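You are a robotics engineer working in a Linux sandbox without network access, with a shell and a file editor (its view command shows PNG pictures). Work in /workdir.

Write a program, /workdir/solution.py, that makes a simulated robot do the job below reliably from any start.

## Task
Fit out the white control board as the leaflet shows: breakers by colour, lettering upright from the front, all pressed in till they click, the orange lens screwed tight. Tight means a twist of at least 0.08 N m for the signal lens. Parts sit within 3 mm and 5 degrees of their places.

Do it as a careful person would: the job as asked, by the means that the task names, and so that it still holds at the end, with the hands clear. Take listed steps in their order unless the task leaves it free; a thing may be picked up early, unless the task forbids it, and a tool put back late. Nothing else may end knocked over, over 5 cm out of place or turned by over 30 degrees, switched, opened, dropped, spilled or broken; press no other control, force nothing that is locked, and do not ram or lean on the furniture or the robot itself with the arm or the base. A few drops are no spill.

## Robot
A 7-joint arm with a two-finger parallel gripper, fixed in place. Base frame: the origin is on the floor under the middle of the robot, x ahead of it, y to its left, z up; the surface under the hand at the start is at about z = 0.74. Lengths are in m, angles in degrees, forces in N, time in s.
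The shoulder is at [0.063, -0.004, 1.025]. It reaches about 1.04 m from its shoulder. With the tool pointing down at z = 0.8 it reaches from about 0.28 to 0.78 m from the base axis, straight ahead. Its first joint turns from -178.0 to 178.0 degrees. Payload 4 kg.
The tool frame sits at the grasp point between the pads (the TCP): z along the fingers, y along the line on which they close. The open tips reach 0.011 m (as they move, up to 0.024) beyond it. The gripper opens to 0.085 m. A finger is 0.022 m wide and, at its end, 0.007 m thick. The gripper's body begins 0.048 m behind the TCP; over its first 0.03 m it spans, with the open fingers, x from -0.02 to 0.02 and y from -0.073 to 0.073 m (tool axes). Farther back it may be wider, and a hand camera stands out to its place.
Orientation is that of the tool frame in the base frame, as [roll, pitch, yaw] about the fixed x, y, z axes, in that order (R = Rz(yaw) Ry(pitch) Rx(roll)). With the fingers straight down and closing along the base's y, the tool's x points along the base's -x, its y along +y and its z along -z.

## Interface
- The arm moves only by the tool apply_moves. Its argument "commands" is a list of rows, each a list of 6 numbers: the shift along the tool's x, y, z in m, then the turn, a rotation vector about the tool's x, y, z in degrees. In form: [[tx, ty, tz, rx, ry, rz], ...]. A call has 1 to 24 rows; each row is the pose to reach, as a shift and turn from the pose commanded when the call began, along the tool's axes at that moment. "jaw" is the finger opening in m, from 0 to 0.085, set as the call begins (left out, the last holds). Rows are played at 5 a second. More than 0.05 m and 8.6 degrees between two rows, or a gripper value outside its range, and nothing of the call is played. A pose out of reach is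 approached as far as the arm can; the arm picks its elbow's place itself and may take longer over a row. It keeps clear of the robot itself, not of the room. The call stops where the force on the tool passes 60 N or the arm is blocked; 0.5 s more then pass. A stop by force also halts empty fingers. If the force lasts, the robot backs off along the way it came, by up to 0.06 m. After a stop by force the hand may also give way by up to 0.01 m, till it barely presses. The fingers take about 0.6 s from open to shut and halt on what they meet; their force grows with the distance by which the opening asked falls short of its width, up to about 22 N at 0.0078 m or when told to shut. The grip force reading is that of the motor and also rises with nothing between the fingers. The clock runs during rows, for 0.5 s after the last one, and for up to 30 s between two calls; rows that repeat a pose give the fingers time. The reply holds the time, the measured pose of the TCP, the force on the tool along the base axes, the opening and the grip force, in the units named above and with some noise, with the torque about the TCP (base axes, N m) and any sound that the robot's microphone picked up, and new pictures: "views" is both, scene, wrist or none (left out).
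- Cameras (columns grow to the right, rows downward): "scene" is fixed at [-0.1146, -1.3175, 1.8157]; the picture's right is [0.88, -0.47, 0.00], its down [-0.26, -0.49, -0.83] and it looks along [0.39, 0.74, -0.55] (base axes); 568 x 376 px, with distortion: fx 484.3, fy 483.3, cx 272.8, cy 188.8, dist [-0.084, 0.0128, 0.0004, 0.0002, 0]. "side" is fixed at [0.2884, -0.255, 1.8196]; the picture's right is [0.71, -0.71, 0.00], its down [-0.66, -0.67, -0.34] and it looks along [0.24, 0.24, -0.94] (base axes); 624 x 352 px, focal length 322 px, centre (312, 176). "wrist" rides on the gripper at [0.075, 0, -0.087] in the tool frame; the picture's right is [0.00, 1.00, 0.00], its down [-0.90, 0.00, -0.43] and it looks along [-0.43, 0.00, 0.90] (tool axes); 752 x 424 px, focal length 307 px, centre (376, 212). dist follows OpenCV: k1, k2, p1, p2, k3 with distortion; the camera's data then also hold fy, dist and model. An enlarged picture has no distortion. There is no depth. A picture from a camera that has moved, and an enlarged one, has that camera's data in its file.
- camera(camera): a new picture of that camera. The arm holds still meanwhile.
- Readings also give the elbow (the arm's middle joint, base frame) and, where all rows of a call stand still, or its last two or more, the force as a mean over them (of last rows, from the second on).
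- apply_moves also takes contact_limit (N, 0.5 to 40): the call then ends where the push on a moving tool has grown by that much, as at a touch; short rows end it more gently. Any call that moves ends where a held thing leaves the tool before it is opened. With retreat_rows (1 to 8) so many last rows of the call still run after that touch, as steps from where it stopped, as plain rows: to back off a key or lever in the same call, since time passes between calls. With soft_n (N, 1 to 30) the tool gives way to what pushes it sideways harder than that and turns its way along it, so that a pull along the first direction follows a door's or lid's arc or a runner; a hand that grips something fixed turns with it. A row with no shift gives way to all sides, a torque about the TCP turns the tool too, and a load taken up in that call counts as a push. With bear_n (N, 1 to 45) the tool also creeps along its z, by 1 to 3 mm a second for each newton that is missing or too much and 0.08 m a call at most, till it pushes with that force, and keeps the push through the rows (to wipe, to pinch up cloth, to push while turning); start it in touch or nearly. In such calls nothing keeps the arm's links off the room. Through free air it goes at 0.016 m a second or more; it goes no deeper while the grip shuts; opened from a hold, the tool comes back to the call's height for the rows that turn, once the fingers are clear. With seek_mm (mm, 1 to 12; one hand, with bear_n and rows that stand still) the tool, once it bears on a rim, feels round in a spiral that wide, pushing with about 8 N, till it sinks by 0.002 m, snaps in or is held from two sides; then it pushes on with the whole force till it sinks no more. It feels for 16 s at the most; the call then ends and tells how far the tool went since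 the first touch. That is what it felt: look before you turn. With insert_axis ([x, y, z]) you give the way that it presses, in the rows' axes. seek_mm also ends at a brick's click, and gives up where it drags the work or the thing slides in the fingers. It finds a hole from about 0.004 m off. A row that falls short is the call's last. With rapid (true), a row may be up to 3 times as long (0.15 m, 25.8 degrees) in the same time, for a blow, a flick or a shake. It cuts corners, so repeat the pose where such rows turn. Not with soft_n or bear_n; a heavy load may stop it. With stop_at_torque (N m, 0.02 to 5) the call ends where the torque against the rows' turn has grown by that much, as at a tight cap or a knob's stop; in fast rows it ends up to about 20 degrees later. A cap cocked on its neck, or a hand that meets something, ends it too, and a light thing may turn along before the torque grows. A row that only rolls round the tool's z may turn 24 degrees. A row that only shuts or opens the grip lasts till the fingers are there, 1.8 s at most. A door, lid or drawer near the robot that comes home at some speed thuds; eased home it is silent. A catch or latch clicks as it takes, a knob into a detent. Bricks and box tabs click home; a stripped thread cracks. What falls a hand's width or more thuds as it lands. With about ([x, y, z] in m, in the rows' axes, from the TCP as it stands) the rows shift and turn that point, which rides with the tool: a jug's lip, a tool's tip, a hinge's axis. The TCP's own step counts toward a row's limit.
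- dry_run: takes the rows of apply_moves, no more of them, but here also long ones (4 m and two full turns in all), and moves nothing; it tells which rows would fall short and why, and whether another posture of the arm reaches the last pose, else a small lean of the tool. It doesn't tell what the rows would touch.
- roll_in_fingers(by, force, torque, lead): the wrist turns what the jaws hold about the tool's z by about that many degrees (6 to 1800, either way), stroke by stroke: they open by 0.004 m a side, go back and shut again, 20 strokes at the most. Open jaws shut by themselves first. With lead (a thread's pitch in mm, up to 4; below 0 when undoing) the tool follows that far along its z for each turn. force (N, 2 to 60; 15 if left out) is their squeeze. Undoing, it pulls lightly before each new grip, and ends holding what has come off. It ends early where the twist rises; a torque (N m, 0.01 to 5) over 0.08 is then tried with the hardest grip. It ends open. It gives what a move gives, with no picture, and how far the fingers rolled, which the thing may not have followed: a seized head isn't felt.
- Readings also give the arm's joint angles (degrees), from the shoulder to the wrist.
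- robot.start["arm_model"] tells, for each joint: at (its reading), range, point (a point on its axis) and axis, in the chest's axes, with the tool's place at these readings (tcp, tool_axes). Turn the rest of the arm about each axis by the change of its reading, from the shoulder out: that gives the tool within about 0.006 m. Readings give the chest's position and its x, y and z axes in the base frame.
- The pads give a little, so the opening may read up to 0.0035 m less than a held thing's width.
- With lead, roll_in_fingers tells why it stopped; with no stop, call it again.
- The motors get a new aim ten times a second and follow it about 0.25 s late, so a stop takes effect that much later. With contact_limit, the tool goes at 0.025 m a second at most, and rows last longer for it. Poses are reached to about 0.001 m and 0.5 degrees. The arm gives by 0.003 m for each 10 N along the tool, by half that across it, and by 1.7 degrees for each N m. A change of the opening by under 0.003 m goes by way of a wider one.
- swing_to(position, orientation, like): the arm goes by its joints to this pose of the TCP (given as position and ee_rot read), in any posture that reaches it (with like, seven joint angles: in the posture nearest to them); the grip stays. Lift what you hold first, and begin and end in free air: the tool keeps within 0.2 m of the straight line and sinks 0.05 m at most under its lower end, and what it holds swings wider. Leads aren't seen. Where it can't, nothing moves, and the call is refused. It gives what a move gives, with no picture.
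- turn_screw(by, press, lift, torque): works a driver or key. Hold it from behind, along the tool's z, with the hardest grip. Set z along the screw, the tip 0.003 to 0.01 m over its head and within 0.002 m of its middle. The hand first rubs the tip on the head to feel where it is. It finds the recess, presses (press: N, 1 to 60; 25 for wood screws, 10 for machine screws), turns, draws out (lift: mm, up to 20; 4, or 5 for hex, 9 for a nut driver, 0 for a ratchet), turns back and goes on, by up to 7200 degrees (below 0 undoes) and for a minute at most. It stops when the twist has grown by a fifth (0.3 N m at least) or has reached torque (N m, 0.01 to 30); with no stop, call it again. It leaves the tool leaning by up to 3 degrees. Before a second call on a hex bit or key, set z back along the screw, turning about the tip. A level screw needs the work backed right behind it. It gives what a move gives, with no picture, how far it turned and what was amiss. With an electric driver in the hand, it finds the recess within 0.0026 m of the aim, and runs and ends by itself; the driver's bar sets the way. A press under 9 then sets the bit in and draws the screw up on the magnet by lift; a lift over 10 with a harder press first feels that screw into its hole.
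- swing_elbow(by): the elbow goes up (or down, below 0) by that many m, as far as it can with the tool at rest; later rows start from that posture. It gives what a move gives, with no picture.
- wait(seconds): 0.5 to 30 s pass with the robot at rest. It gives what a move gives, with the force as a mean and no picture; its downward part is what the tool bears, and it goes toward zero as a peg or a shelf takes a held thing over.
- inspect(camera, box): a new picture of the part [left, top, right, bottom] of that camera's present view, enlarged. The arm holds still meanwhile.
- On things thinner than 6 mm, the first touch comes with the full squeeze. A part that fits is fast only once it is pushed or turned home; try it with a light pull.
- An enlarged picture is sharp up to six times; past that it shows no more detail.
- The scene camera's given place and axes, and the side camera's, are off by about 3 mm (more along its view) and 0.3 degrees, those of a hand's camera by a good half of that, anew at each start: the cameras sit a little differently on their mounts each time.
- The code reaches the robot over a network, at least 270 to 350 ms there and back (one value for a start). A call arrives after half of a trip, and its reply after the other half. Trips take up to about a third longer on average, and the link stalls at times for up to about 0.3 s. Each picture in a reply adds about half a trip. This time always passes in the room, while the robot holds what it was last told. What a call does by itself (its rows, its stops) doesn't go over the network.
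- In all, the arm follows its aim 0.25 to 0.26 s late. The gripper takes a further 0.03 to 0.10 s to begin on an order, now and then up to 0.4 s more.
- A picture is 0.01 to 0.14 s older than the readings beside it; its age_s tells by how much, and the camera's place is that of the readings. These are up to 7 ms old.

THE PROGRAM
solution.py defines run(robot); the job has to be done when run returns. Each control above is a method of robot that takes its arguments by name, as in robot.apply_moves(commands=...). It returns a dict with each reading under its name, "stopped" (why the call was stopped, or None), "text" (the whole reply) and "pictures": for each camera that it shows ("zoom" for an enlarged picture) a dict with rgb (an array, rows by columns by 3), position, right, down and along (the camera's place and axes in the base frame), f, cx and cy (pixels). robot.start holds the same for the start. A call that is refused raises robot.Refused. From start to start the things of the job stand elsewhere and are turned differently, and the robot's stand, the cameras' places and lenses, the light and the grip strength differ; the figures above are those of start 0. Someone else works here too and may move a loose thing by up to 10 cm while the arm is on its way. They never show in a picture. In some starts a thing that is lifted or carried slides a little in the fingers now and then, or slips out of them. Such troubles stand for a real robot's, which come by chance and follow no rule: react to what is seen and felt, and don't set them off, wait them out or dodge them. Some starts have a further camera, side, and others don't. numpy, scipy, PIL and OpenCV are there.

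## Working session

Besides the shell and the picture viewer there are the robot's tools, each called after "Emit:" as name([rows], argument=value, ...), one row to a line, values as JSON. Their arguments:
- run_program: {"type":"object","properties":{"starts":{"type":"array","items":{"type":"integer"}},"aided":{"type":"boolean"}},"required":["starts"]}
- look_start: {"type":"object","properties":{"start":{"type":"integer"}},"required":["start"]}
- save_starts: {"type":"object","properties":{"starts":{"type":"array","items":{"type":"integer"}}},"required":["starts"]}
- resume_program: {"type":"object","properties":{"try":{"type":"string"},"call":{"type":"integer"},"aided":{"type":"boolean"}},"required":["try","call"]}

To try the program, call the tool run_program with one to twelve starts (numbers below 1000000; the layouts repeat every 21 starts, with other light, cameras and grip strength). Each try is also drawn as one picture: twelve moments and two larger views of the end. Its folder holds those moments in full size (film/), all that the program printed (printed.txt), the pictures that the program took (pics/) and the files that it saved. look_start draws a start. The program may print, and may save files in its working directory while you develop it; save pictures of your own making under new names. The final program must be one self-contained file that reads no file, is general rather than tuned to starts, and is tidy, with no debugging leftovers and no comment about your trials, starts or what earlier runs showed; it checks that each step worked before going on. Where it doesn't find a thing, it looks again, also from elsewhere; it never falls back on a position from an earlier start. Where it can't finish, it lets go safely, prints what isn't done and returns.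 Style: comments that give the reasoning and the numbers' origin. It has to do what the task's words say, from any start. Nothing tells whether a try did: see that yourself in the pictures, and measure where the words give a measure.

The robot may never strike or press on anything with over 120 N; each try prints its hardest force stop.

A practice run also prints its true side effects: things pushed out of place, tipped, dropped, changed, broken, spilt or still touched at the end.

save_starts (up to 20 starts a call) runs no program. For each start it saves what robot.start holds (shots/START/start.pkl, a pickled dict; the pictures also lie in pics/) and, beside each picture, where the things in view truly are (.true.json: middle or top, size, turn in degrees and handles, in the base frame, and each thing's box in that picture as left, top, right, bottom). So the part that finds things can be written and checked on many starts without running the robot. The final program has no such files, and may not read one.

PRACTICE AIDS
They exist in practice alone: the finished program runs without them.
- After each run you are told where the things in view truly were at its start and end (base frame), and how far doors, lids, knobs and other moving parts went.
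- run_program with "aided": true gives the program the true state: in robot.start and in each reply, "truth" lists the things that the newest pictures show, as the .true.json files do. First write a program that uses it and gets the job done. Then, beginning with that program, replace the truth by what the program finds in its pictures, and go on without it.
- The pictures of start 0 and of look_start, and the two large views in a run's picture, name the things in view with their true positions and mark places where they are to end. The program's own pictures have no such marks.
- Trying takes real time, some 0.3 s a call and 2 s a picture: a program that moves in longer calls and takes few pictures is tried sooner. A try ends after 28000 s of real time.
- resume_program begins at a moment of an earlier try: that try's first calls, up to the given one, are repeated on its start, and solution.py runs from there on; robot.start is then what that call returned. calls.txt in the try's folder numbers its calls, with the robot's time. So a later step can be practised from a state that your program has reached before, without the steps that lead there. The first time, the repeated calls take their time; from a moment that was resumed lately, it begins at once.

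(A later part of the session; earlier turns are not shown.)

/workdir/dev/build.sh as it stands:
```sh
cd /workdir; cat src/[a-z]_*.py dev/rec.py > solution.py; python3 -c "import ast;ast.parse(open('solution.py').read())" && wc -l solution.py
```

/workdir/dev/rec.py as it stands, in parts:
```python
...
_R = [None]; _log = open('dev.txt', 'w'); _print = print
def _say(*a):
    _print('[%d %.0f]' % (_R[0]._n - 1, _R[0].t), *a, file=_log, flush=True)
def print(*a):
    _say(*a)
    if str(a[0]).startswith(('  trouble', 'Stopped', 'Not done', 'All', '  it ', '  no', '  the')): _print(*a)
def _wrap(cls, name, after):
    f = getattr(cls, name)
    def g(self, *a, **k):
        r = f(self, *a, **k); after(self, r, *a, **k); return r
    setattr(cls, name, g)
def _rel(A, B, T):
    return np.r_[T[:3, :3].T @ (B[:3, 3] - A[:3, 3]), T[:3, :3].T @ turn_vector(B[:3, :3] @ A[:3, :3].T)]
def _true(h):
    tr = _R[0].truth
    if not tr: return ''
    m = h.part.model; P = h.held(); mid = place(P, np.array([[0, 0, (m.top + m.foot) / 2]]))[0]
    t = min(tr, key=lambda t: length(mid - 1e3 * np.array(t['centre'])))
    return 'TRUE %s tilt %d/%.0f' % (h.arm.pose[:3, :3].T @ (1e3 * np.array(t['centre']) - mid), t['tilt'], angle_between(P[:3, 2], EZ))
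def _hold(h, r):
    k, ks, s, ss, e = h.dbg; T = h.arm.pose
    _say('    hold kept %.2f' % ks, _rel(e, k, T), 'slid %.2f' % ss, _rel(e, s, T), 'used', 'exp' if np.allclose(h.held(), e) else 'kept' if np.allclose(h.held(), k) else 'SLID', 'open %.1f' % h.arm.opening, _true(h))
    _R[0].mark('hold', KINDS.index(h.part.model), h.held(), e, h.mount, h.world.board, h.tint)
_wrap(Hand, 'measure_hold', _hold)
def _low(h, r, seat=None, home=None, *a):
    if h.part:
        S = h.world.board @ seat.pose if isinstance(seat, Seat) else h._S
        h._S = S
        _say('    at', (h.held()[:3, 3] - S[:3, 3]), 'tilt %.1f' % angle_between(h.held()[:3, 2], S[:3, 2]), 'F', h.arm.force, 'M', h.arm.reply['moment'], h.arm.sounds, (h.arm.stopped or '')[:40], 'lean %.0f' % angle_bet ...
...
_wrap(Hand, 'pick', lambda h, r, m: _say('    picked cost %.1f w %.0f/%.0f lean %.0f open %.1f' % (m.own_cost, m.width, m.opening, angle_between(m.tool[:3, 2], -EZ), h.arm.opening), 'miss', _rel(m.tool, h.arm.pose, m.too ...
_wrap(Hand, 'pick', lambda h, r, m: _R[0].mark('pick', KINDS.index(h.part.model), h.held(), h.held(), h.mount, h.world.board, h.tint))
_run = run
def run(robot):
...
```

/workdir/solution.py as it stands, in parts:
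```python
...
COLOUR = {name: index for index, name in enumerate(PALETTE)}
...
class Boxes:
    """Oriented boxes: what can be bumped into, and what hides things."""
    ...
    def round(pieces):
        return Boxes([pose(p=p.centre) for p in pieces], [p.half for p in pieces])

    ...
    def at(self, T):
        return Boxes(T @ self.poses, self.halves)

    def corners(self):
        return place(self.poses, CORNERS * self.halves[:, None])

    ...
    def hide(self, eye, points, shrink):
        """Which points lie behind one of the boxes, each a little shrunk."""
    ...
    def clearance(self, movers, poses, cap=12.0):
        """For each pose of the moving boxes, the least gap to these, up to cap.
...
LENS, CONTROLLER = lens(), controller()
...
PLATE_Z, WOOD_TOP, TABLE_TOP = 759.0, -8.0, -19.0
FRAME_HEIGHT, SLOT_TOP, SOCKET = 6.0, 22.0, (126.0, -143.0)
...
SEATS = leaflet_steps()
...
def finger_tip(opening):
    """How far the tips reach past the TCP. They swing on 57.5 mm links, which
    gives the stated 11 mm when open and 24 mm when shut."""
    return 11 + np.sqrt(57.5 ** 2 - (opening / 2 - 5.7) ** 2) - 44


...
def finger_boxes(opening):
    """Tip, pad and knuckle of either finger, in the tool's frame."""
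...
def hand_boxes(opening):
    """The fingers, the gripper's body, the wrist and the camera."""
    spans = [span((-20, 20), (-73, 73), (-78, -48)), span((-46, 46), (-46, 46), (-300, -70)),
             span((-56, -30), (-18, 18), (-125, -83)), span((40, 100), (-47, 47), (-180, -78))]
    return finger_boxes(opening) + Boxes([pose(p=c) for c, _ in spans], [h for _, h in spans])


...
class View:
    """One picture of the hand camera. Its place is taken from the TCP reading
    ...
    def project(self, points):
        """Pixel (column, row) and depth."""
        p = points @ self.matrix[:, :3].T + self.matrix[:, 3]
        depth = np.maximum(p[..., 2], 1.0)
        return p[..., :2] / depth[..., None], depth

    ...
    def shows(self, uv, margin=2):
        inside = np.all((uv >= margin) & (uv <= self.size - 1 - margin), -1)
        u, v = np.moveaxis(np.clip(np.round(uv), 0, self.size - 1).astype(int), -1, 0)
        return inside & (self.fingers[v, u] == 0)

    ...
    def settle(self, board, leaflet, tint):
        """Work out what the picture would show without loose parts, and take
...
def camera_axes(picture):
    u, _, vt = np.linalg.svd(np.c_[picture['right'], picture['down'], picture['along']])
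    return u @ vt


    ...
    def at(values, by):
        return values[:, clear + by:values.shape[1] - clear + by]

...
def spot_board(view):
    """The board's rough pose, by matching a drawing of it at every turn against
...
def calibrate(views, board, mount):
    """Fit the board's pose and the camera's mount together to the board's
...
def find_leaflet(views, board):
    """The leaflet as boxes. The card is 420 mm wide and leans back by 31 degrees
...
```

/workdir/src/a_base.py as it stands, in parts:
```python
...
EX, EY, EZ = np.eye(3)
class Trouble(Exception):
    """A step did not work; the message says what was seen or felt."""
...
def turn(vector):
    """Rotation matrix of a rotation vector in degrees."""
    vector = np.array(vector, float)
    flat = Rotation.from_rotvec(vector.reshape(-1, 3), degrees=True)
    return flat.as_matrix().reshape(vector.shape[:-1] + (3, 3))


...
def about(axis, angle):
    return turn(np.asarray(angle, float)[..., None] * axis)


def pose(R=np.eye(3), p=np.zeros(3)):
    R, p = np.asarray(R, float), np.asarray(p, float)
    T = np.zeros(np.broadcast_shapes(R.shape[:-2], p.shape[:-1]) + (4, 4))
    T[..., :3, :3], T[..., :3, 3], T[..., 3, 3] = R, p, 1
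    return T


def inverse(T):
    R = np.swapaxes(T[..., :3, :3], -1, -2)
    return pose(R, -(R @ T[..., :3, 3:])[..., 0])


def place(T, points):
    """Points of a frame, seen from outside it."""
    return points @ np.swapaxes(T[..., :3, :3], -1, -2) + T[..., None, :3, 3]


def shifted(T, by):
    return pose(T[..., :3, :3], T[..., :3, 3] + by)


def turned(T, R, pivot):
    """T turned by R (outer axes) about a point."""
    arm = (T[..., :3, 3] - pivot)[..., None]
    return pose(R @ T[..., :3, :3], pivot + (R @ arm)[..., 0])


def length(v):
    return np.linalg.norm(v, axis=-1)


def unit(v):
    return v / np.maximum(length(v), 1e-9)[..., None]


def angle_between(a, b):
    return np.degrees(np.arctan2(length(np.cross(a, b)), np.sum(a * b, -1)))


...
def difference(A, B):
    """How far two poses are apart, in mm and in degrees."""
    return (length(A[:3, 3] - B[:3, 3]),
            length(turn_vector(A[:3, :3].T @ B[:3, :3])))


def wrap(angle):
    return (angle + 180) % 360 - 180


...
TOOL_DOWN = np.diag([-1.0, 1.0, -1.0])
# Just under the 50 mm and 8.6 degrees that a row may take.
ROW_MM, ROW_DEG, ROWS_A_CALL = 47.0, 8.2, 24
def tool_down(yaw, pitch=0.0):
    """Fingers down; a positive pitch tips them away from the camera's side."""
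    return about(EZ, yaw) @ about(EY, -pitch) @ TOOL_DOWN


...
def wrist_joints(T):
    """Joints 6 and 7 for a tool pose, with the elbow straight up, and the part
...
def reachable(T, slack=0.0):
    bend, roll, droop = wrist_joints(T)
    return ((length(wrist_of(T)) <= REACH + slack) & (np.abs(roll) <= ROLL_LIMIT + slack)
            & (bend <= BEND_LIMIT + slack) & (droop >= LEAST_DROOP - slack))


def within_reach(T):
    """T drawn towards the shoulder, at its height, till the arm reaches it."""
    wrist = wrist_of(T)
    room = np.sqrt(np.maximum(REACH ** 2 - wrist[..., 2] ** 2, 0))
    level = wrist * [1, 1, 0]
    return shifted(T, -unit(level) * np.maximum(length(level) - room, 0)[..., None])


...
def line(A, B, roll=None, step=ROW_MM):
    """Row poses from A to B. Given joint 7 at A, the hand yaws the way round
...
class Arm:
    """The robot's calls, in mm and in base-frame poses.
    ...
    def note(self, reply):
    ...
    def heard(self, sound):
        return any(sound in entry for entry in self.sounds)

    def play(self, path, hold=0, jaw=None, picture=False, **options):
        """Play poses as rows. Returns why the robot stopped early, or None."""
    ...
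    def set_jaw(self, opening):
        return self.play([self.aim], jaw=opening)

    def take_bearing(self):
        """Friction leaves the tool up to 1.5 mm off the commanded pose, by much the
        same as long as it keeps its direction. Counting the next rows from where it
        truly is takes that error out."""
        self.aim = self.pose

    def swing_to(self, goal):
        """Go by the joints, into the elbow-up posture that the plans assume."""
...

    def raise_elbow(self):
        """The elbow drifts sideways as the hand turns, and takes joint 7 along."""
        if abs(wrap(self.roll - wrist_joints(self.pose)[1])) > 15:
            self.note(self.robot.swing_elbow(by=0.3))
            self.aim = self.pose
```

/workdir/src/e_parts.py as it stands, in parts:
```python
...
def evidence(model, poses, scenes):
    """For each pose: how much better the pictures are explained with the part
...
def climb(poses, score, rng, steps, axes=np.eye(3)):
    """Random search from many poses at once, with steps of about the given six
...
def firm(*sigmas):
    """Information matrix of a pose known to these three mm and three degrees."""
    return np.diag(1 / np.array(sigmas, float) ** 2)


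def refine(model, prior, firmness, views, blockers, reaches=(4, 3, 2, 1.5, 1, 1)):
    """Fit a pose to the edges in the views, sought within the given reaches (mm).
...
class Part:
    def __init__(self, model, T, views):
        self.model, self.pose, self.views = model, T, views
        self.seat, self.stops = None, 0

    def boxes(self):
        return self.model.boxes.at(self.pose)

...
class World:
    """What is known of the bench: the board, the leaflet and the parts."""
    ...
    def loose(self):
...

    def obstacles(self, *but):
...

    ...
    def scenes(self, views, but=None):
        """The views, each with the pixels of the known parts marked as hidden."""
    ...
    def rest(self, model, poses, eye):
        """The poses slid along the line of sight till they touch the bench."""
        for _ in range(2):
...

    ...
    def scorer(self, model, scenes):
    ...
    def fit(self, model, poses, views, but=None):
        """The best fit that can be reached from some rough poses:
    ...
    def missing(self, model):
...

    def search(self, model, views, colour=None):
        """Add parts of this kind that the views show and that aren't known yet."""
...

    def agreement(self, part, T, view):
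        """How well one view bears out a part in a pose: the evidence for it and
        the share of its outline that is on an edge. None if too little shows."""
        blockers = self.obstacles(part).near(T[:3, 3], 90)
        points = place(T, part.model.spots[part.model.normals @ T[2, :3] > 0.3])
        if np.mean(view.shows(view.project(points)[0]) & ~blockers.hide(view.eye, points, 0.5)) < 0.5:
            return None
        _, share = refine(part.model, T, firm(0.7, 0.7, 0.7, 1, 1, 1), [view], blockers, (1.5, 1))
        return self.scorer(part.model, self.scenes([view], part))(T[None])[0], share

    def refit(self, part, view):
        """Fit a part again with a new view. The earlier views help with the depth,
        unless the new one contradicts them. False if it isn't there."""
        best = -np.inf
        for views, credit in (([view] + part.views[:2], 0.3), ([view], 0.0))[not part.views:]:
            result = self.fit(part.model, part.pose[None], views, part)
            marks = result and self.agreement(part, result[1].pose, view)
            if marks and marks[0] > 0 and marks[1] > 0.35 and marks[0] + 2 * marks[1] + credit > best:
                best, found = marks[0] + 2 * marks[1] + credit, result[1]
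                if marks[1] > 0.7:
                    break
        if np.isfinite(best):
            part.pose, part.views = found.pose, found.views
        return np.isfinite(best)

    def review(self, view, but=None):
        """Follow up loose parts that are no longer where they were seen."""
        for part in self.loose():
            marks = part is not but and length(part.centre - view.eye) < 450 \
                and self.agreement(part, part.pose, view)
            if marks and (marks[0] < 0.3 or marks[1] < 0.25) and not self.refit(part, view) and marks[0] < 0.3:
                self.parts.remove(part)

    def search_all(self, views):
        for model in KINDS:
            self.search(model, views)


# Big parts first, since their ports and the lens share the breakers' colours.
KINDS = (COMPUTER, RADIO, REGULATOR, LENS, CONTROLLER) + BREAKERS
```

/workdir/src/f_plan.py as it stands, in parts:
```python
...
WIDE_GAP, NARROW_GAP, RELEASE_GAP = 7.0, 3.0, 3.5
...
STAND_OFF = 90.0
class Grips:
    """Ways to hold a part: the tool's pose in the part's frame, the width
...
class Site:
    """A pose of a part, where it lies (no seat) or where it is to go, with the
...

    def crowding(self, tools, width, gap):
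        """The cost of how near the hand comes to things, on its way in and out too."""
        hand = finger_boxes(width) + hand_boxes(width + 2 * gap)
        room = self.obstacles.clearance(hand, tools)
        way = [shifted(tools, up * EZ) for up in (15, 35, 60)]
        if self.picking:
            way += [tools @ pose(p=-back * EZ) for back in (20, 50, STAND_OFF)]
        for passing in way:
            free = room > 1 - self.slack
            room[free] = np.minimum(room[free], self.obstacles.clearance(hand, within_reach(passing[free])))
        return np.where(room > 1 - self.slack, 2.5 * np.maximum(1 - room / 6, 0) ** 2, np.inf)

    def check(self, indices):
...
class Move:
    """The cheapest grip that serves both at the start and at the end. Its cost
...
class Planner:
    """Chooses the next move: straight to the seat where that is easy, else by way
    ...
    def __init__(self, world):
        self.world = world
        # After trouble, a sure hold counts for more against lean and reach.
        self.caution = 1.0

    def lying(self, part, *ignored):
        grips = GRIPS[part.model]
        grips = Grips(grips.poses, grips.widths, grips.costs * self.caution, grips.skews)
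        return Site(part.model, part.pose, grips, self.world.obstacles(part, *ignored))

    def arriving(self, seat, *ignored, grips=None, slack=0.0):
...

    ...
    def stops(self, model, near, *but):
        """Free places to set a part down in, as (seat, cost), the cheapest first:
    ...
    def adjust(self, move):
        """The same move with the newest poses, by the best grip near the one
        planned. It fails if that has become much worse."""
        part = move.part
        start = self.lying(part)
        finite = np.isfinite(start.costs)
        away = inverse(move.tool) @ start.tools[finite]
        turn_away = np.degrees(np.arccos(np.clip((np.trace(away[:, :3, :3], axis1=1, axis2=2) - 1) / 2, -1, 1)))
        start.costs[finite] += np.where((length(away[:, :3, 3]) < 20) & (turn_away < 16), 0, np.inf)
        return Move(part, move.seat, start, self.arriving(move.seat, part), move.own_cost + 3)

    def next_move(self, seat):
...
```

```bash
cd /workdir; python - <<'E'
p='src/a_base.py'; s=open(p).read()
a=s.index("    def raise_elbow(")
s=s[:a]+'''    def twisted(self):
        """How far joint 7 is from where the plans assume it. The elbow drifts sideways
        as the hand turns and takes that joint along; a flipped wrist adds a half turn."""
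        return abs(wrap(self.roll - wrist_joints(self.pose)[1]))

    def raise_elbow(self):
        if self.twisted() > 15:
            self.note(self.robot.swing_elbow(by=0.3))
            self.aim = self.pose

    def unwind(self):
        """Rise over everything and swing into a plain posture there."""
        self.move(within_reach(shifted(self.aim, max(SAFE_HEIGHT - self.aim[2, 3], 0) * EZ)))
        ahead = unit(self.pose[:3, 3] * [1, 1, 0])
        self.swing_to(pose(tool_down(np.degrees(np.arctan2(ahead[1], ahead[0])) - 180), 480 * ahead + SAFE_HEIGHT * EZ))
'''
s=s.replace('''# Just under the 50 mm''','''# The leaflet, the tallest thing, ends at z = 1010, and a swing may sink by 50 mm.
SAFE_HEIGHT = 1120.0
# Just under the 50 mm''')
open(p,'w').write(s)

p='src/f_plan.py'; s=open(p).read()
s=s.replace('''    def crowding(self''','''    def like(self, tool, mm, degrees):
        """Which of the tool's poses are that near to a given one."""
        cosine = (np.sum(self.tools[..., :3, :3] * tool[:3, :3], (-1, -2)) - 1) / 2
        return (length(self.tools[..., :3, 3] - tool[:3, 3]) < mm) & (cosine > np.cos(np.radians(degrees)))

    def crowding(self''')
s=s.replace('''        # After trouble, a sure hold counts for more against lean and reach.
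        self.caution = 1.0
''','''        # After trouble, a sure hold counts for more against lean and reach, and
        # poses in which the fingers have missed are shunned.
        self.caution, self.misses = 1.0, []
''')
s=s.replace('''        return Site(part.model, part.pose, grips, self.world.obstacles(part, *ignored))
''','''        site = Site(part.model, part.pose, grips, self.world.obstacles(part, *ignored))
        for tool in self.misses:
            site.costs[site.like(tool, 10, 12)] += 2
        return site
''')
a=s.index("        finite = np.isfinite(start.costs)"); b=s.index("        return Move(part, move.seat, start")
s=s[:a]+"        start.costs[~start.like(move.tool, 20, 16)] = np.inf\n"+s[b:]
open(p,'w').write(s)

p='src/e_parts.py'; s=open(p).read()
a=s.index("    def agreement("); b=s.index("    def search_all(")
s=s[:a]+'''    def agreement(self, part, T, view):
        """How well one view bears out a part in a pose, or None if too little shows.
        Colours and outline together give about 3 if it is there, and less than
        0 if it is gone; the black controllers give 1.5."""
        blockers = self.obstacles(part).near(T[:3, 3], 90)
        points = place(T, part.model.spots[part.model.normals @ T[2, :3] > 0.3])
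        if np.mean(view.shows(view.project(points)[0]) & ~blockers.hide(view.eye, points, 0.5)) < 0.5:
            return None
        _, share = refine(part.model, T, firm(0.7, 0.7, 0.7, 1, 1, 1), [view], blockers, (1.5, 1))
        return min(self.scorer(part.model, self.scenes([view], part))(T[None])[0], 6 * share - 0.8) + 2 * share

    def refit(self, part, view):
        """Fit a part again with a new view. The earlier views help with the depth,
        unless the new one contradicts them. False if it isn't there."""
        found = []
        for views, credit in (([view] + part.views[:2], 0.6), ([view], 0.0))[not part.views:]:
            result = self.fit(part.model, part.pose[None], views, part)
            mark = result and self.agreement(part, result[1].pose, view)
            if mark and mark > 0.7:
                found.append((mark + credit, result[1]))
        if found:
            best = max(found, key=lambda entry: entry[0])[1]
            part.pose, part.views = best.pose, best.views
        return bool(found)

    def review(self, view, but=None, near=None):
        """Follow up loose parts that are no longer quite where they were seen,
        and any that are close to a place of trouble."""
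        for part in self.loose():
            if part is but or length(part.centre - view.eye) > 450:
                continue
            mark = self.agreement(part, part.pose, view)
            troubled = near is not None and length((part.centre - near)[:2]) < 50
            if mark is not None and (mark < 1 or troubled) and not self.refit(part, view) and mark < 0:
                self.parts.remove(part)

    def sitting_in(self, seat):
        """The loose part that is in a seat, but perhaps not yet home; or None."""
        for part in self.loose():
            homes = self.board @ seat.pose @ seat.model.twins
            off = part.centre - homes[0, :3, 3]
            if (part.model is seat.model and length(off[:2]) < 4 and off[2] < 12
                    and min(difference(part.pose, home)[1] for home in homes) < (25 if part.model.is_round else 12)):
                return part
        return None

'''+s[b:]
open(p,'w').write(s)
E
cat > src/g_hand.py <<'E'


# ------------------------------------------------------------- the handling

# The held part is measured with its foot this far above the rim.
HOVER = 14.0
# The lens takes two turns of 3 mm from where it first sits on its thread.
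THREAD_LEAD, THREAD_DEPTH, THREAD_TURN = 3.0, 7.0, 720.0
# Nearly twice the 0.08 N m asked, since readings are noisy by 0.02.
TIGHT = 0.15


def held_pose(model, expected, view, world, doubt):
    """Where a part is between the pads, which fix three of its six freedoms. One
    picture hardly tells depth, so the pose that asks for the least slide is
    favoured: none, then straight down, then any. Doubt takes that favour away."""
    fingers = finger_boxes(view.opening).at(view.tool)
    labels = view.scenery.copy()
    for part in world.parts:
        view.fill(labels, place(part.pose, part.model.pieces[0].cloud), part.model.pieces[0].colour)
    # Here the fingers are the background, not something that hides the part.
    labels[view.fingers > 0] = COLOUR['black']
    view.fingers[:] = 0
    R = view.tool[:3, :3]
    axes = np.kron(np.eye(2), R)

    def score(poses):
        return evidence(model, poses, [(view, labels)])[0] / (model.weights.sum() / 4)

    def judge(rough, sigmas, reaches, credit):
        T, share = refine(model, rough, axes @ firm(*sigmas) @ axes.T, [view], fingers, reaches)
        return score(T[None])[0] + 2 * share + credit * (1 - doubt), T

    down = unit(R[:, ::2] @ -R[2, ::2])
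    sunk = shifted(expected, np.arange(-3, 16, 0.5)[:, None] * down)
    sunk = sunk[score(sunk).argmax()]
    askew, _ = climb(np.array([expected, sunk]), score, world.rng, np.array([4, 0, 4, 0, 10, 0]), R)
    near, far = (1.5, 1, 0.7, 0.7), (3, 2, 1.5, 1, 0.7, 0.7)
    results = [judge(expected, (0.2, 0.3, 0.6, 0.5, 0.5, 0.5), near, 1.0),
               judge(sunk, (0.3, 0.3, 3, 0.5, 0.7, 0.5), far, 0.65)]
    results += [judge(rough, (4, 0.4, 4, 0.7, 8, 0.7), far, 0.0) for rough in (expected, askew)]
    return max(results, key=lambda result: result[0])[1]


class Hand:
    """Moves of the hand that know about the bench and about the part held."""

    def __init__(self, arm, world, mount, tint):
        self.arm, self.world, self.mount, self.tint = arm, world, mount, tint
        self.planner = Planner(world)
        self.part, self.grip, self.width, self.skew = None, None, 0.0, 0.0
        # How far the lens has been turned since it was set on its socket.
        self.wound = 0.0

    def view(self):
        """The picture that came with the last move."""
        arm = self.arm
        view = View(arm.reply['pictures']['wrist'], arm.pose, arm.opening, self.mount)
        view.settle(self.world.board, self.world.leaflet, self.tint)
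        return view

    def held(self):
        """Where the part in the fingers is."""
        return self.arm.pose @ inverse(self.grip)

    def height(self, seat):
        """How far the lowest point of the part held is above its place in the seat."""
        return place(self.held(), self.part.model.cloud)[:, 2].min() - self.world.board[2, 3] - seat.foot

    def holds_well(self):
        """The pads give up to 3.5 mm; a part caught askew holds them further apart."""
        return -4.5 < self.arm.opening - self.width < 2.5 + self.skew

    def check_hold(self):
        if self.part and not self.holds_well():
            raise Trouble('the fingers are %.0f mm apart, not %.0f' % (self.arm.opening, self.width))

    # Through the air

    def route(self, goal, opening):
        """Rows that go up, across above the tallest thing, and down; the way across
        is drawn up and back as far as the leaflet demands. Empty if none is free."""
        arm, world = self.arm, self.world
        load = hand_boxes(max(opening, arm.opening))
        if self.part:
            load += self.part.model.boxes.at(inverse(self.grip))
        level = max([part.boxes().corners()[..., 2].max() for part in world.parts] + [world.board[2, 3] + 30])
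        things = world.leaflet + Boxes(pose(p=(level - 50) * EZ), (2000, 2000, 50))
        ends = [within_reach(shifted(T, max(level + 14 - load.at(T).corners()[..., 2].min(), 0) * EZ))
                for T in (arm.aim, goal)]
        wanted = things.clearance(load, np.array(ends), 20).min() - 2
        best = (2.0, None)
        for up, back in sorted(itertools.product((0, 30, 80, 160, 280), (0, 50, 110, 200)), key=sum):
            vias = [within_reach(shifted(T, (-min(back, max(T[0, 3] - 400, 0)), 0, up))) for T in ends]
            stations, path = [ends[0]] + vias * bool(up or back) + [ends[1]], []
            for A, B in zip(stations, stations[1:]):
                path += list(within_reach(line(A, B, wrist_joints(A)[1])))
            path = np.array(path)
            halfway = pose(path[:, :3, :3], (path + np.r_[ends[0][None], path[:-1]])[:, :3, 3] / 2)
            room = things.clearance(load, np.r_[path, halfway], 20).min()
            if room > best[0] and reachable(path, 8).all():
                best = (room, path)
                if room >= wanted:
                    break
        if best[1] is None:
            return []
        # Rows cut corners, so the hand pauses where it turns from or to a plumb line.
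        rise = list(line(arm.aim, ends[0])) + [ends[0]] if difference(arm.aim, ends[0])[0] > 1 else []
        fall = [ends[1]] + list(line(ends[1], goal)) if difference(ends[1], goal)[0] > 1 else []
        return rise + list(best[1]) + fall

    def travel(self, goal, jaw=None, picture=False):
        """Go there; if the arm's posture is in the way, by way of a plain one."""
        arm = self.arm
        goal = within_reach(goal)
        if not reachable(goal, 8):
            raise Trouble('the wrist cannot bend that way')
        for second_try in (False, True):
            if second_try or arm.twisted() > 80:
                arm.unwind()
            path = self.route(goal, jaw or 0)
            stopped = arm.play(path, hold=2, jaw=jaw, picture=picture) if path else 'no way within reach'
            if stopped and 'reach' not in stopped:
                raise Trouble(stopped)
            self.check_hold()
            if not stopped and difference(arm.pose, goal)[0] < 8:
                arm.take_bearing()
                return
        raise Trouble(stopped or 'the hand did not get there')

    def look_from(self, goal):
        self.travel(goal, jaw=85, picture=True)
        return self.view()

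    def let_go(self):
        """Open a little, and make sure of that."""
        arm = self.arm
        opening = min(max(arm.opening, self.width) + 2 * RELEASE_GAP, 85)
        for _ in range(3):
            arm.set_jaw(opening)
            if arm.opening > opening - 2.5:
                break
        self.part = None

    def leave(self, T):
        """Let go of the part held, which is then in that pose, and rise from it."""
        part = self.part
        self.let_go()
        part.pose, part.views = T, []
        self.world.parts.append(part)
        self.rise()

    def rise(self, by=45.0):
        self.arm.move(within_reach(shifted(self.arm.aim, by * EZ)))

    # Picking

    def pick(self, move):
        """From the stand-off down to the part, feeling the way, and shut the fingers."""
        arm = self.arm
        self.width, self.skew = move.width, move.skew
        stopped = arm.move(within_reach(move.tool @ pose(p=-50 * EZ)), step=20, jaw=move.opening)
        for back in (28, 0):
            if not stopped:
                arm.take_bearing()
                stopped = arm.move(within_reach(move.tool @ pose(p=-back * EZ)), step=4.5, contact_limit=6)
        short = difference(arm.pose, move.tool)[0]
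        if stopped and short > 2.5:
            fault = 'the fingers met something %.0f mm short of the grip' % short
        else:
            # 8 mm short of the width is the full squeeze.
            arm.set_jaw(move.width - 12)
            fault = not self.holds_well() and 'the fingers shut to %.0f mm, not %.0f' % (arm.opening, move.width)
        if fault:
            self.planner.misses.append(move.tool)
            arm.set_jaw(max(move.opening, arm.opening + RELEASE_GAP))
            arm.move(within_reach(arm.aim @ pose(p=-25 * EZ)))
            raise Trouble(fault)
        # The pads centre the part, so only a miss along them stays in the grip.
        miss = (inverse(move.tool) @ arm.pose)[:3, 3] * [1, 0, 1]
        self.part, self.grip = move.part, move.grip @ pose(p=miss)
        self.world.parts.remove(move.part)

    # Placing

    def home(self, seat):
        """The tool's pose that puts the part, as it is held, into the seat."""
        if seat.kind == 'socket':
            stroke = self.stroke(self.grip, seat.foot + THREAD_DEPTH)
            if not len(stroke):
                raise Trouble('it is held so that it cannot be turned')
            return shifted(stroke[0], -THREAD_DEPTH * EZ)
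        site = self.planner.arriving(seat, grips=Grips(self.grip, self.width, 0, self.skew), slack=1.5)
        site.check([0])
        costs = site.costs[:, 0] + [difference(T, self.arm.aim)[1] / 200 for T in site.tools[:, 0]]
        if np.isinf(costs.min()):
            raise Trouble('it is held so that the hand would be in the way')
        return site.tools[costs.argmin(), 0]

    def bring(self, seat, doubt):
        """Hover over the seat with the hold freshly measured; returns home."""
        home = self.home(seat)
        for _ in range(3):
            self.travel(shifted(home, (seat.rim - seat.foot + HOVER) * EZ), picture=True)
            self.grip = inverse(held_pose(self.part.model, self.held(), self.view(), self.world, doubt)) @ self.arm.pose
            before, home = home, self.home(seat)
            shift, twist = difference(before, home)
            if shift < 6 and twist < 8:
                return home
        raise Trouble('it keeps moving in the fingers')

    def push(self, path, limit):
        """Go along the path till the push has grown to limit. True at a touch."""
        stopped = self.arm.play(path, contact_limit=limit)
        if stopped and 'force' not in stopped:
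            raise Trouble(stopped)
        self.check_hold()
        return bool(stopped)

    def lower(self, seat, home, limit):
        """Line up in steps just over the rim, then sink slowly till the push reaches
        limit: a stop comes 0.25 s late, which at 2 mm a row is some 5 N more."""
        arm = self.arm
        arm.sounds.clear()
        for above in (9, 5.5, 3.5, 2.5, 1.5):
            if self.push(line(arm.aim, shifted(home, (seat.rim - seat.foot + above) * EZ), step=3), limit):
                return
            arm.take_bearing()
            if above < 6 and length(arm.pose[:2, 3] - home[:2, 3]) < (2 if seat.kind == 'bench' else 0.35):
                break
        if not self.push(line(arm.aim, shifted(home, -7 * EZ), step=2), limit):
            self.bear_down(limit)

    def bear_down(self, limit):
        self.push(line(self.arm.aim, shifted(self.arm.aim, -14 * EZ), step=1.5), limit)

    def feel_in(self):
        """Let the robot feel round for the opening, pressing plumb."""
        arm = self.arm
        arm.play([arm.aim], hold=2, bear_n=10, seek_mm=4, insert_axis=(-arm.aim[2, :3]).tolist())
        arm.aim = arm.pose
        self.check_hold()

    def insert(self, seat):
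        """Put the part into a frame, slot or holder. True if it clicked; False if
        it is in but didn't. Parts click at 4 to 5 N; a rim takes 15 N before the
        part tips in the fingers."""
        arm = self.arm
        for doubt in (0.0, 0.5, 1.0):
            self.lower(seat, self.bring(seat, doubt), 4 if seat.kind == 'holder' else 8)
            if not arm.heard('snap') and self.height(seat) > 3:
                self.feel_in()
            if not arm.heard('snap') and self.height(seat) < 3 and seat.kind != 'holder':
                self.bear_down(14)
            # Where the reach made the hand tilt the part, only one edge can go home.
            tilted = angle_between(self.held()[:3, 2], EZ) > 2.5
            if arm.heard('snap') or (self.height(seat) < 3 and (seat.kind == 'holder' or tilted or doubt)):
                return arm.heard('snap')
            print('  it stopped %.1f mm short without a click; lifting it to measure again' % self.height(seat))
        raise Trouble('it does not go in')

    def set_down(self, seat):
        home = self.home(seat)
        self.travel(shifted(home, 25 * EZ))
        self.lower(seat, home, 3)

    def put_back(self):
        """Set the part held down in a free place, as it is held; failing that, lower
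        it on to whatever is under it."""
        grips = Grips(self.grip, self.width, 0, self.skew)
        choices = []
        for stop, cost in self.planner.stops(self.part.model, self.held()[:3, 3]):
            if stop.kind == 'bench':
                site = self.planner.arriving(stop, grips=grips, slack=1.5)
                site.check([0])
                choices.append((cost + site.costs.min(), stop))
        cost, stop = min(choices, key=lambda choice: choice[0], default=(np.inf, None))
        # However badly it is held by now, it has to be carried down.
        self.skew = max(self.skew, self.arm.opening - self.width)
        try:
            if np.isinf(cost):
                raise Trouble('no free place suits the way it is held')
            self.set_down(stop)
        except Trouble as trouble:
            print('  trouble:', trouble)
            depth = self.held()[2, 3] - self.world.board[2, 3] - TABLE_TOP
            self.arm.move(within_reach(shifted(self.arm.aim, -depth * EZ)), step=3, contact_limit=3)
        self.leave(self.held())

    def press(self, part):
        """Press on the middle of a part with the shut fingertips. True if it clicks."""
        arm, model = self.arm, part.model
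        top = place(part.pose, model.top * EZ[None])[0]
        outward = np.cross(-EZ, unit(top * [1, 1, 0]))
        heading = np.degrees(np.arctan2(part.pose[1, 0], part.pose[0, 0]))
        tools = np.array([pose(about(outward, lean) @ tool_down(heading + yaw), top) @ pose(p=-finger_tip(0) * EZ)
                          for lean in range(0, 31, 3) for yaw in (0, 180, 90, 270)])
        good = (reachable(shifted(tools, 15 * EZ)) & reachable(shifted(tools, -10 * EZ))
                & (self.world.obstacles(part).clearance(hand_boxes(0), shifted(tools, -2 * EZ)) > 1))
        if not good.any():
            raise Trouble('the fingertips cannot get at it')
        tool = tools[good.argmax()]
        self.travel(shifted(tool, 22 * EZ), jaw=0)
        arm.sounds.clear()
        self.push(line(arm.aim, shifted(tool, -16 * EZ), step=2), 18)
        self.rise(30)
        return arm.heard('snap') and not arm.heard('pop')

    # Screwing

    def set_on_socket(self, seat):
        for doubt in (0.0, 0.5, 1.0):
            self.lower(seat, self.bring(seat, doubt), 3)
            if self.height(seat) > THREAD_DEPTH + 2.5:
                self.feel_in()
            if self.height(seat) < THREAD_DEPTH + 2.5:
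                self.wound = 0.0
                return
            print('  it stopped %.1f mm high; lifting it to measure again' % (self.height(seat) - THREAD_DEPTH))
        raise Trouble('it does not go over the socket')

    def stroke(self, grip, foot):
        """The longest run of tool poses, 8 degrees apart and clockwise from above,
        that the hand can go through round the socket with that grip on the lens."""
        world = self.world
        lens = world.board @ pose(about(EZ, -np.arange(0, 360, 8.0)), (*SOCKET, foot - LENS.foot))
        tools = lens @ grip
        others = world.obstacles(*[part for part in world.parts if part.model is LENS])
        room = others.clearance(hand_boxes(2 * (LENS.half[0] + RELEASE_GAP)), shifted(tools, -2 * EZ))
        good = (room > 1) & reachable(tools) & reachable(shifted(tools, 10 * EZ), 3)
        runs = [list(run) for ok, run in itertools.groupby(range(2 * len(good)), lambda i: good[i % len(good)]) if ok]
        return tools[np.array(max(runs, key=len, default=[]), int)[:len(good)] % len(good)]

    def grip_lens(self, lens, foot):
        """Grip the lens on its socket, with the wrist wound back and as upright as
        the arm's reach allows a stroke of 80 degrees."""
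        arm = self.arm
        self.width, self.skew = 2 * LENS.half[0], 0.0
        grips = [pose(about(EY, pitch) @ TOOL_DOWN, (0, 0, LENS.foot + 6.5 + 11 * np.sin(np.radians(abs(pitch)))))
                 @ pose(p=-finger_tip(self.width) * EZ) for size in range(0, 33, 4) for pitch in (size, -size)]
        grip = next((grip for grip in grips if len(self.stroke(grip, foot)) > 10), None)
        if grip is None:
            raise Trouble('the hand has no room to turn it')
        stroke = self.stroke(grip, foot)
        here = np.argmin([difference(T, arm.aim)[1] for T in stroke])
        shift, twist = difference(stroke[here], arm.aim)
        if self.part:
            self.let_go()
        if shift < 15 and twist < 7:
            # Leaning as before, the open fingers go back round the lens.
            stopped = arm.play([T for A, B in zip([arm.aim, *stroke[here:0:-1]], stroke[here::-1])
                                for T in line(A, B)], hold=1)
        else:
            self.travel(shifted(stroke[0], 40 * EZ), jaw=self.width + 2 * RELEASE_GAP)
            stopped = arm.move(stroke[0], step=4, contact_limit=6)
        if stopped:
            raise Trouble(stopped)
        arm.set_jaw(self.width - 12)
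        self.part, self.grip = lens, grip
        self.check_hold()

    def twist(self):
        """The torque with which the lens resists being screwed on, about its axis."""
        arm = self.arm
        lever = (arm.pose[:3, 3] - place(self.world.board, np.array([[*SOCKET, 0]]))[0]) / 1000
        return arm.reply['moment'][2] + np.cross(lever, arm.force)[2]

    def wind(self, seat, angles, **options):
        """Turn the lens through these angles, following its thread with a light push
        from a millimetre of the arm's give. True if the twist ends that early."""
        arm = self.arm
        level = pose(arm.aim[:3, :3], np.r_[arm.aim[:2, 3], arm.pose[2, 3] - 1])
        path = shifted(turned(level, about(EZ, -angles), (self.world.board @ seat.pose)[:3, 3]),
                       -np.outer(THREAD_LEAD * angles / 360, EZ))
        stopped = arm.play(path, **options)
        self.check_hold()
        self.wound += angles[np.argmin([difference(T, arm.pose)[1] for T in path])]
        return bool(stopped)

    def is_tight(self, seat):
        """Turn on by single degrees. True once the twist holds with the hand at rest."""
        arm = self.arm
        for angle in [0] + [0.8] * 10:
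            arm.play([turned(arm.aim, about(EZ, -angle), (self.world.board @ seat.pose)[:3, 3])], hold=3)
            self.check_hold()
            if self.twist() > TIGHT:
                return True
        return False

    def screw(self, seat, lens):
        """Turn the lens on its socket, stroke by stroke, till it is tight."""
        if not self.part:
            self.grip_lens(lens, seat.foot + max(THREAD_DEPTH - THREAD_LEAD * self.wound / 360, 1))
        limit, jams = self.wound + 2 * THREAD_TURN, 0
        while self.wound < limit and jams < 3:
            stroke = self.stroke(self.grip, seat.foot + self.height(seat))
            left = 8 * (len(stroke) - 1 - np.argmin([difference(T, self.arm.aim)[1] for T in stroke] or [0]))
            # A stop comes 0.25 s late and the seat is stiff, so the end is met slowly.
            angles = [0.0]
            while angles[-1] < left:
                angles.append(angles[-1] + (1.5 if -40 < self.wound + angles[-1] - THREAD_TURN < 80 else 8))
            if left > 0 and self.wind(seat, np.minimum(angles[1:], left), stop_at_torque=TIGHT):
                if self.wound > THREAD_TURN - 200 or self.height(seat) < 2:
                    if self.is_tight(seat):
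                        return
                    continue
                # Stiff so early, it is cocked: ease it off and let it settle.
                jams += 1
                self.wind(seat, -np.arange(5.0, 21, 5))
            self.grip_lens(lens, seat.foot + max(self.height(seat), 0))
        raise Trouble('it jams on its thread' if jams > 2 else 'it does not come tight')
E
cat > src/h_job.py <<'E'


# ------------------------------------------------------------------ the job

# Where the camera sits in the tool's frame, as stated.
CAMERA = np.array([75.0, 0.0, -87.0])
# Camera places in the board's frame, with the hand's yaw and pitch. Together they
# cover the table, and the hand's half turn among them calibrates the mount.
SURVEY = [((28, 320, 360), -90, -20), ((28, 80, 340), -90, -15), ((-12, 0, 330), -180, -12),
          ((28, -80, 340), -270, -15), ((28, -320, 360), -270, -20)]
CLOSER = [((x, y, 250), -180, -15) for x, ys in ((-150, (-400, -150, 150, 400)), (100, (400, 200, -200, -400)))
          for y in ys]


def lookout(eye, yaw, pitch):
    """The tool's pose that puts the camera at eye; a pitch of -25 looks plumb."""
    R = tool_down(yaw, pitch)
    return within_reach(pose(R, eye - R @ CAMERA))


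def lookouts(board, spots):
    return [lookout(place(board, np.array([eye]))[0], yaw, pitch) for eye, yaw, pitch in spots]


class Job:
    def __init__(self, robot):
        self.robot, self.arm = robot, Arm(robot)
        self.hand = self.world = None
        # Where the part in work was last, and how many of each kind no search has found.
        self.last_seen, self.lost = None, dict.fromkeys(KINDS, 0)

    def find_board(self):
        """From high up, then from five nearer places: the board, the mount, the parts."""
        arm = self.arm
        picture = self.robot.start['pictures']['wrist']
        mount = pose(p=camera_axes(picture).T @ (1000 * np.array(picture['position']) - arm.pose[:3, 3]))

        def view():
            return View(arm.reply['pictures']['wrist'], arm.pose, arm.opening, mount)

        arm.move(within_reach(shifted(arm.aim, max(SAFE_HEIGHT - arm.aim[2, 3], 0) * EZ)), jaw=85)
        for x, y in ((620, 0), (560, 250), (560, -250), (480, 0)):
            arm.swing_to(lookout(np.array([x, y, 1270]), -180, -25))
            arm.play([arm.aim], hold=1, picture=True)
            views = [view()]
            match, board = spot_board(views[0])
            if match > 0.55:
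                break
        else:
            raise Trouble('the board is not in sight')
        tint = views[0].settle(board, Boxes(), None)
        for goal in lookouts(board, SURVEY):
            if arm.play(within_reach(line(arm.aim, goal, arm.roll)), hold=2, picture=True):
                raise Trouble(arm.stopped)
            arm.take_bearing()
            views.append(view())
            views[-1].settle(board, Boxes(), tint)
        board, mount, share = calibrate(views, board, mount)
        if share < 0.25:
            raise Trouble("the board's edges are not where they should be")
        leaflet = find_leaflet(views, board)
        for each in views:
            each.settle(board, leaflet, tint)
        self.world = World(board, leaflet)
        self.hand = Hand(arm, self.world, mount, tint)
        self.world.search_all(views)

    def unfound(self):
        return [model for model in KINDS if self.world.missing(model) > self.lost[model]]

    def look_round(self, near=None, everywhere=False):
        """Look at the place of some trouble, and on till no part is missing: over
        the whole table, then closer."""
        world, views, goals = self.world, [], []
        if near is not None:
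            heading = np.degrees(np.arctan2(near[1], near[0])) - 180
            goals = [lookout(np.r_[near[:2] + shift, world.board[2, 3] + 260], heading + yaw, -20)
                     for shift, yaw in (((-40, -70), 40), ((-40, 70), -40), ((-20, 0), 0))]
        # Two views settle a pose much better than one.
        least = len(goals) + len(SURVEY) if everywhere else 2
        for goal in goals + lookouts(world.board, SURVEY + CLOSER):
            try:
                views.append(self.hand.look_from(goal))
            except Trouble as trouble:
                print('  no look from there:', trouble)
                continue
            world.review(views[-1], near=near if len(views) < 3 else None)
            if len(views) > 1:
                world.search_all(views[-3:])
            # A part that lies on its side or face shows only its body's colour.
            for model in self.unfound() if len(views) > 2 else ():
                if model.pieces[0].colour != model.key:
                    world.search(model, views[-3:], model.pieces[0].colour)
            if len(views) >= least and not self.unfound():
                break
        self.lost = {model: world.missing(model) for model in KINDS}

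    def approach(self, seat):
        """Plan a move and look at its part from the stand-off, till the two agree."""
        hand, world = self.hand, self.world
        self.last_seen = next(part.centre for part in world.loose() if part.model is seat.model)
        for _ in range(5):
            move = hand.planner.next_move(seat)
            part, self.last_seen = move.part, move.part.centre
            view = hand.look_from(move.tool @ pose(p=-STAND_OFF * EZ))
            world.review(view, but=part)
            if not world.refit(part, view):
                world.parts.remove(part)
                raise Trouble('the %s is not where it was' % part.model.name)
            world.search_all([view])
            move = hand.planner.adjust(move)
            if move:
                return move
        raise Trouble('the plan does not settle')

    def carry(self, move):
        """Pick a part and leave it in the move's seat, fast if it is one of the leaflet's."""
        hand, part, seat = self.hand, move.part, move.seat
        print('%s%s' % (seat, '' if seat in SEATS else ', on the way'))
        hand.pick(move)
        part.stops += 1
        if seat.kind == 'socket':
            hand.set_on_socket(seat)
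            self.fasten(part, seat)
            return
        clicked = hand.set_down(seat) if seat.kind == 'bench' else hand.insert(seat)
        hand.leave(self.world.board @ seat.pose)
        if seat in SEATS and clicked and not self.arm.heard('pop'):
            part.seat = seat
        elif seat in SEATS:
            self.fasten(part, seat)

    def fasten(self, part, seat):
        """Screw or press home a part that sits in its seat."""
        hand, world = self.hand, self.world
        self.last_seen = (world.board @ seat.pose)[:3, 3]
        if seat.kind != 'socket':
            part.pressed = True
            if not hand.press(part):
                raise Trouble('it did not click')
        else:
            try:
                hand.screw(seat, part)
            finally:
                # Once on its thread, the lens must not be lifted, whatever has happened.
                hand.let_go()
                hand.rise()
                world.parts += [part] * (part not in world.parts)
                part.pose = world.board @ seat.pose
        part.pose, part.views, part.seat = world.board @ seat.pose, [], seat

    def recover(self):
        """After trouble: empty the hand safely and bring it clear."""
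        hand = self.hand
        if hand.part and self.arm.opening > hand.width - 4.5:
            hand.put_back()
            self.last_seen = self.world.parts[-1].centre
            return
        if hand.part:
            self.last_seen = hand.held()[:3, 3]
            hand.let_go()
        hand.rise()

    def is_filled(self, seat):
        return self.world is not None and any(part.seat is seat for part in self.world.parts)

    def fill(self, seat):
        """Work at one seat till it is done, six things have gone wrong, or more moves
        have been made than any regrip and clearing of neighbours takes."""
        world, planner, troubles, near = self.world, self.hand.planner, 0, None
        for _ in range(14):
            if self.is_filled(seat) or troubles > 5:
                break
            try:
                self.arm.raise_elbow()
                if near is not None or self.unfound():
                    self.look_round(near, everywhere=troubles % 3 == 2)
                near = None
                if not any(part.model is seat.model for part in world.loose()):
                    print('  no %s is to be seen' % seat.model.name)
                    break
                part = world.sitting_in(seat)
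                if part and not part.pressed:
                    self.fasten(part, seat)
                else:
                    self.carry(self.approach(seat))
            except (Trouble, self.robot.Refused) as trouble:
                print('  trouble:', trouble)
                troubles += 1
                planner.caution += 0.4
                self.recover()
                near = self.last_seen
        planner.caution, planner.misses = 1.0, []

    def inspect(self):
        """Look at the board from three sides. A part that no view bears out counts
        as missing, and is looked for again."""
        world = self.world
        views = [self.hand.look_from(goal) for goal in lookouts(world.board, SURVEY[1:4])]
        for part in [part for part in world.parts if part.seat]:
            marks = [mark for mark in (world.agreement(part, part.pose, view) for view in views) if mark is not None]
            if marks and max(marks) < 0:
                print('  the %s is not in its place' % part.model.name)
                world.parts.remove(part)

    def work(self):
        """The leaflet's steps in their order; what is then still open, once more."""
        self.find_board()
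        for _ in range(2):
            self.lost = dict.fromkeys(KINDS, 0)
            for seat in SEATS:
                self.fill(seat)
            self.inspect()
            if all(self.is_filled(seat) for seat in SEATS):
                return


def run(robot):
    job = Job(robot)
    try:
        job.work()
    except (Trouble, robot.Refused) as trouble:
        print('Stopped:', trouble)
        if job.hand and job.hand.part:
            job.recover()
    undone = [seat for seat in SEATS if not job.is_filled(seat)]
    for seat in undone:
        print('Not done:', seat)
    if not undone:
        print('All %d parts are in.' % len(SEATS))
E
python - <<'E'
p='/workdir/src/e_parts.py'; s=open(p).read()
s=s.replace("        self.seat, self.stops = None, 0\n","        # The seat that it is fast in, how often it has been set down, and whether\n        # pressing it has been tried.\n        self.seat, self.stops, self.pressed = None, 0, False\n")
open(p,'w').write(s)
p='/workdir/dev/rec.py'; s=open(p).read()
a=s.index("def _hold(h, r):"); b=s.index("def _low(")
s=s[:a]+'''_held_pose = held_pose; _H = [None]
def held_pose(model, expected, view, world, doubt):
    T = _held_pose(model, expected, view, world, doubt); h = _H[0]
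    _say('    hold doubt', doubt, _rel(expected, T, h.arm.pose), 'open %.1f' % h.arm.opening, _true(h))
    _R[0].mark('hold', KINDS.index(model), T, expected, h.mount, world.board, h.tint)
    return T
_wrap(Hand, '__init__', lambda h, r, *a: _H.__setitem__(0, h))
_wrap(Arm, 'unwind', lambda a, r: print('  the arm unwound', np.round(a.reply['joint angles'])))
_wrap(Hand, 'wind', lambda h, r, seat, *a, **k: _say('    wound %.0f h %.1f twist %.2f' % (h.wound, h.height(seat), h.twist()), h.arm.force, r, h.arm.sounds))
_wrap(Hand, 'is_tight', lambda h, r, seat: print('  the lens: wound %.0f h %.1f twist %.2f' % (h.wound, h.height(seat), h.twist()), r, h.arm.sounds))
_wrap(Hand, 'press', lambda h, r, part: print('  it was pressed', part.model.name, r))
_wrap(Hand, 'feel_in', lambda h, r: print('  it was felt in', h.part.model.name, h.arm.sounds))
_agree = World.agreement
def _agree2(w, part, T, view):
    r = _agree(w, part, T, view)
    if r is not None and r < 1.2: _say('      agree', part.model.name, '%.2f' % r, 'seated' * bool(part.seat))
    return r
World.agreement = _agree2
'''+s[b:]
s=s.replace("_wrap(Hand, 'pick', lambda h, r, m: _R[0].mark('pick', KINDS.index(h.part.model), h.held(), h.held(), h.mount, h.world.board, h.tint))\n","")
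open(p,'w').write(s)
E
bash dev/build.sh; python -m pyflakes solution.py 2>&1 | head; python -c "import solution"
```

```text
2279 solution.py
python3.13: No module named pyflakes
```

```bash
cd /workdir; python - <<'E'
p='src/g_hand.py'; s=open(p).read()
s=s.replace("""        else:
            self.travel(shifted(stroke[0], 40 * EZ), jaw""","""        else:
            self.rise(40)
            self.travel(shifted(stroke[0], 40 * EZ), jaw""")
open(p,'w').write(s)
E
bash dev/build.sh
```

```text
2280 solution.py
```

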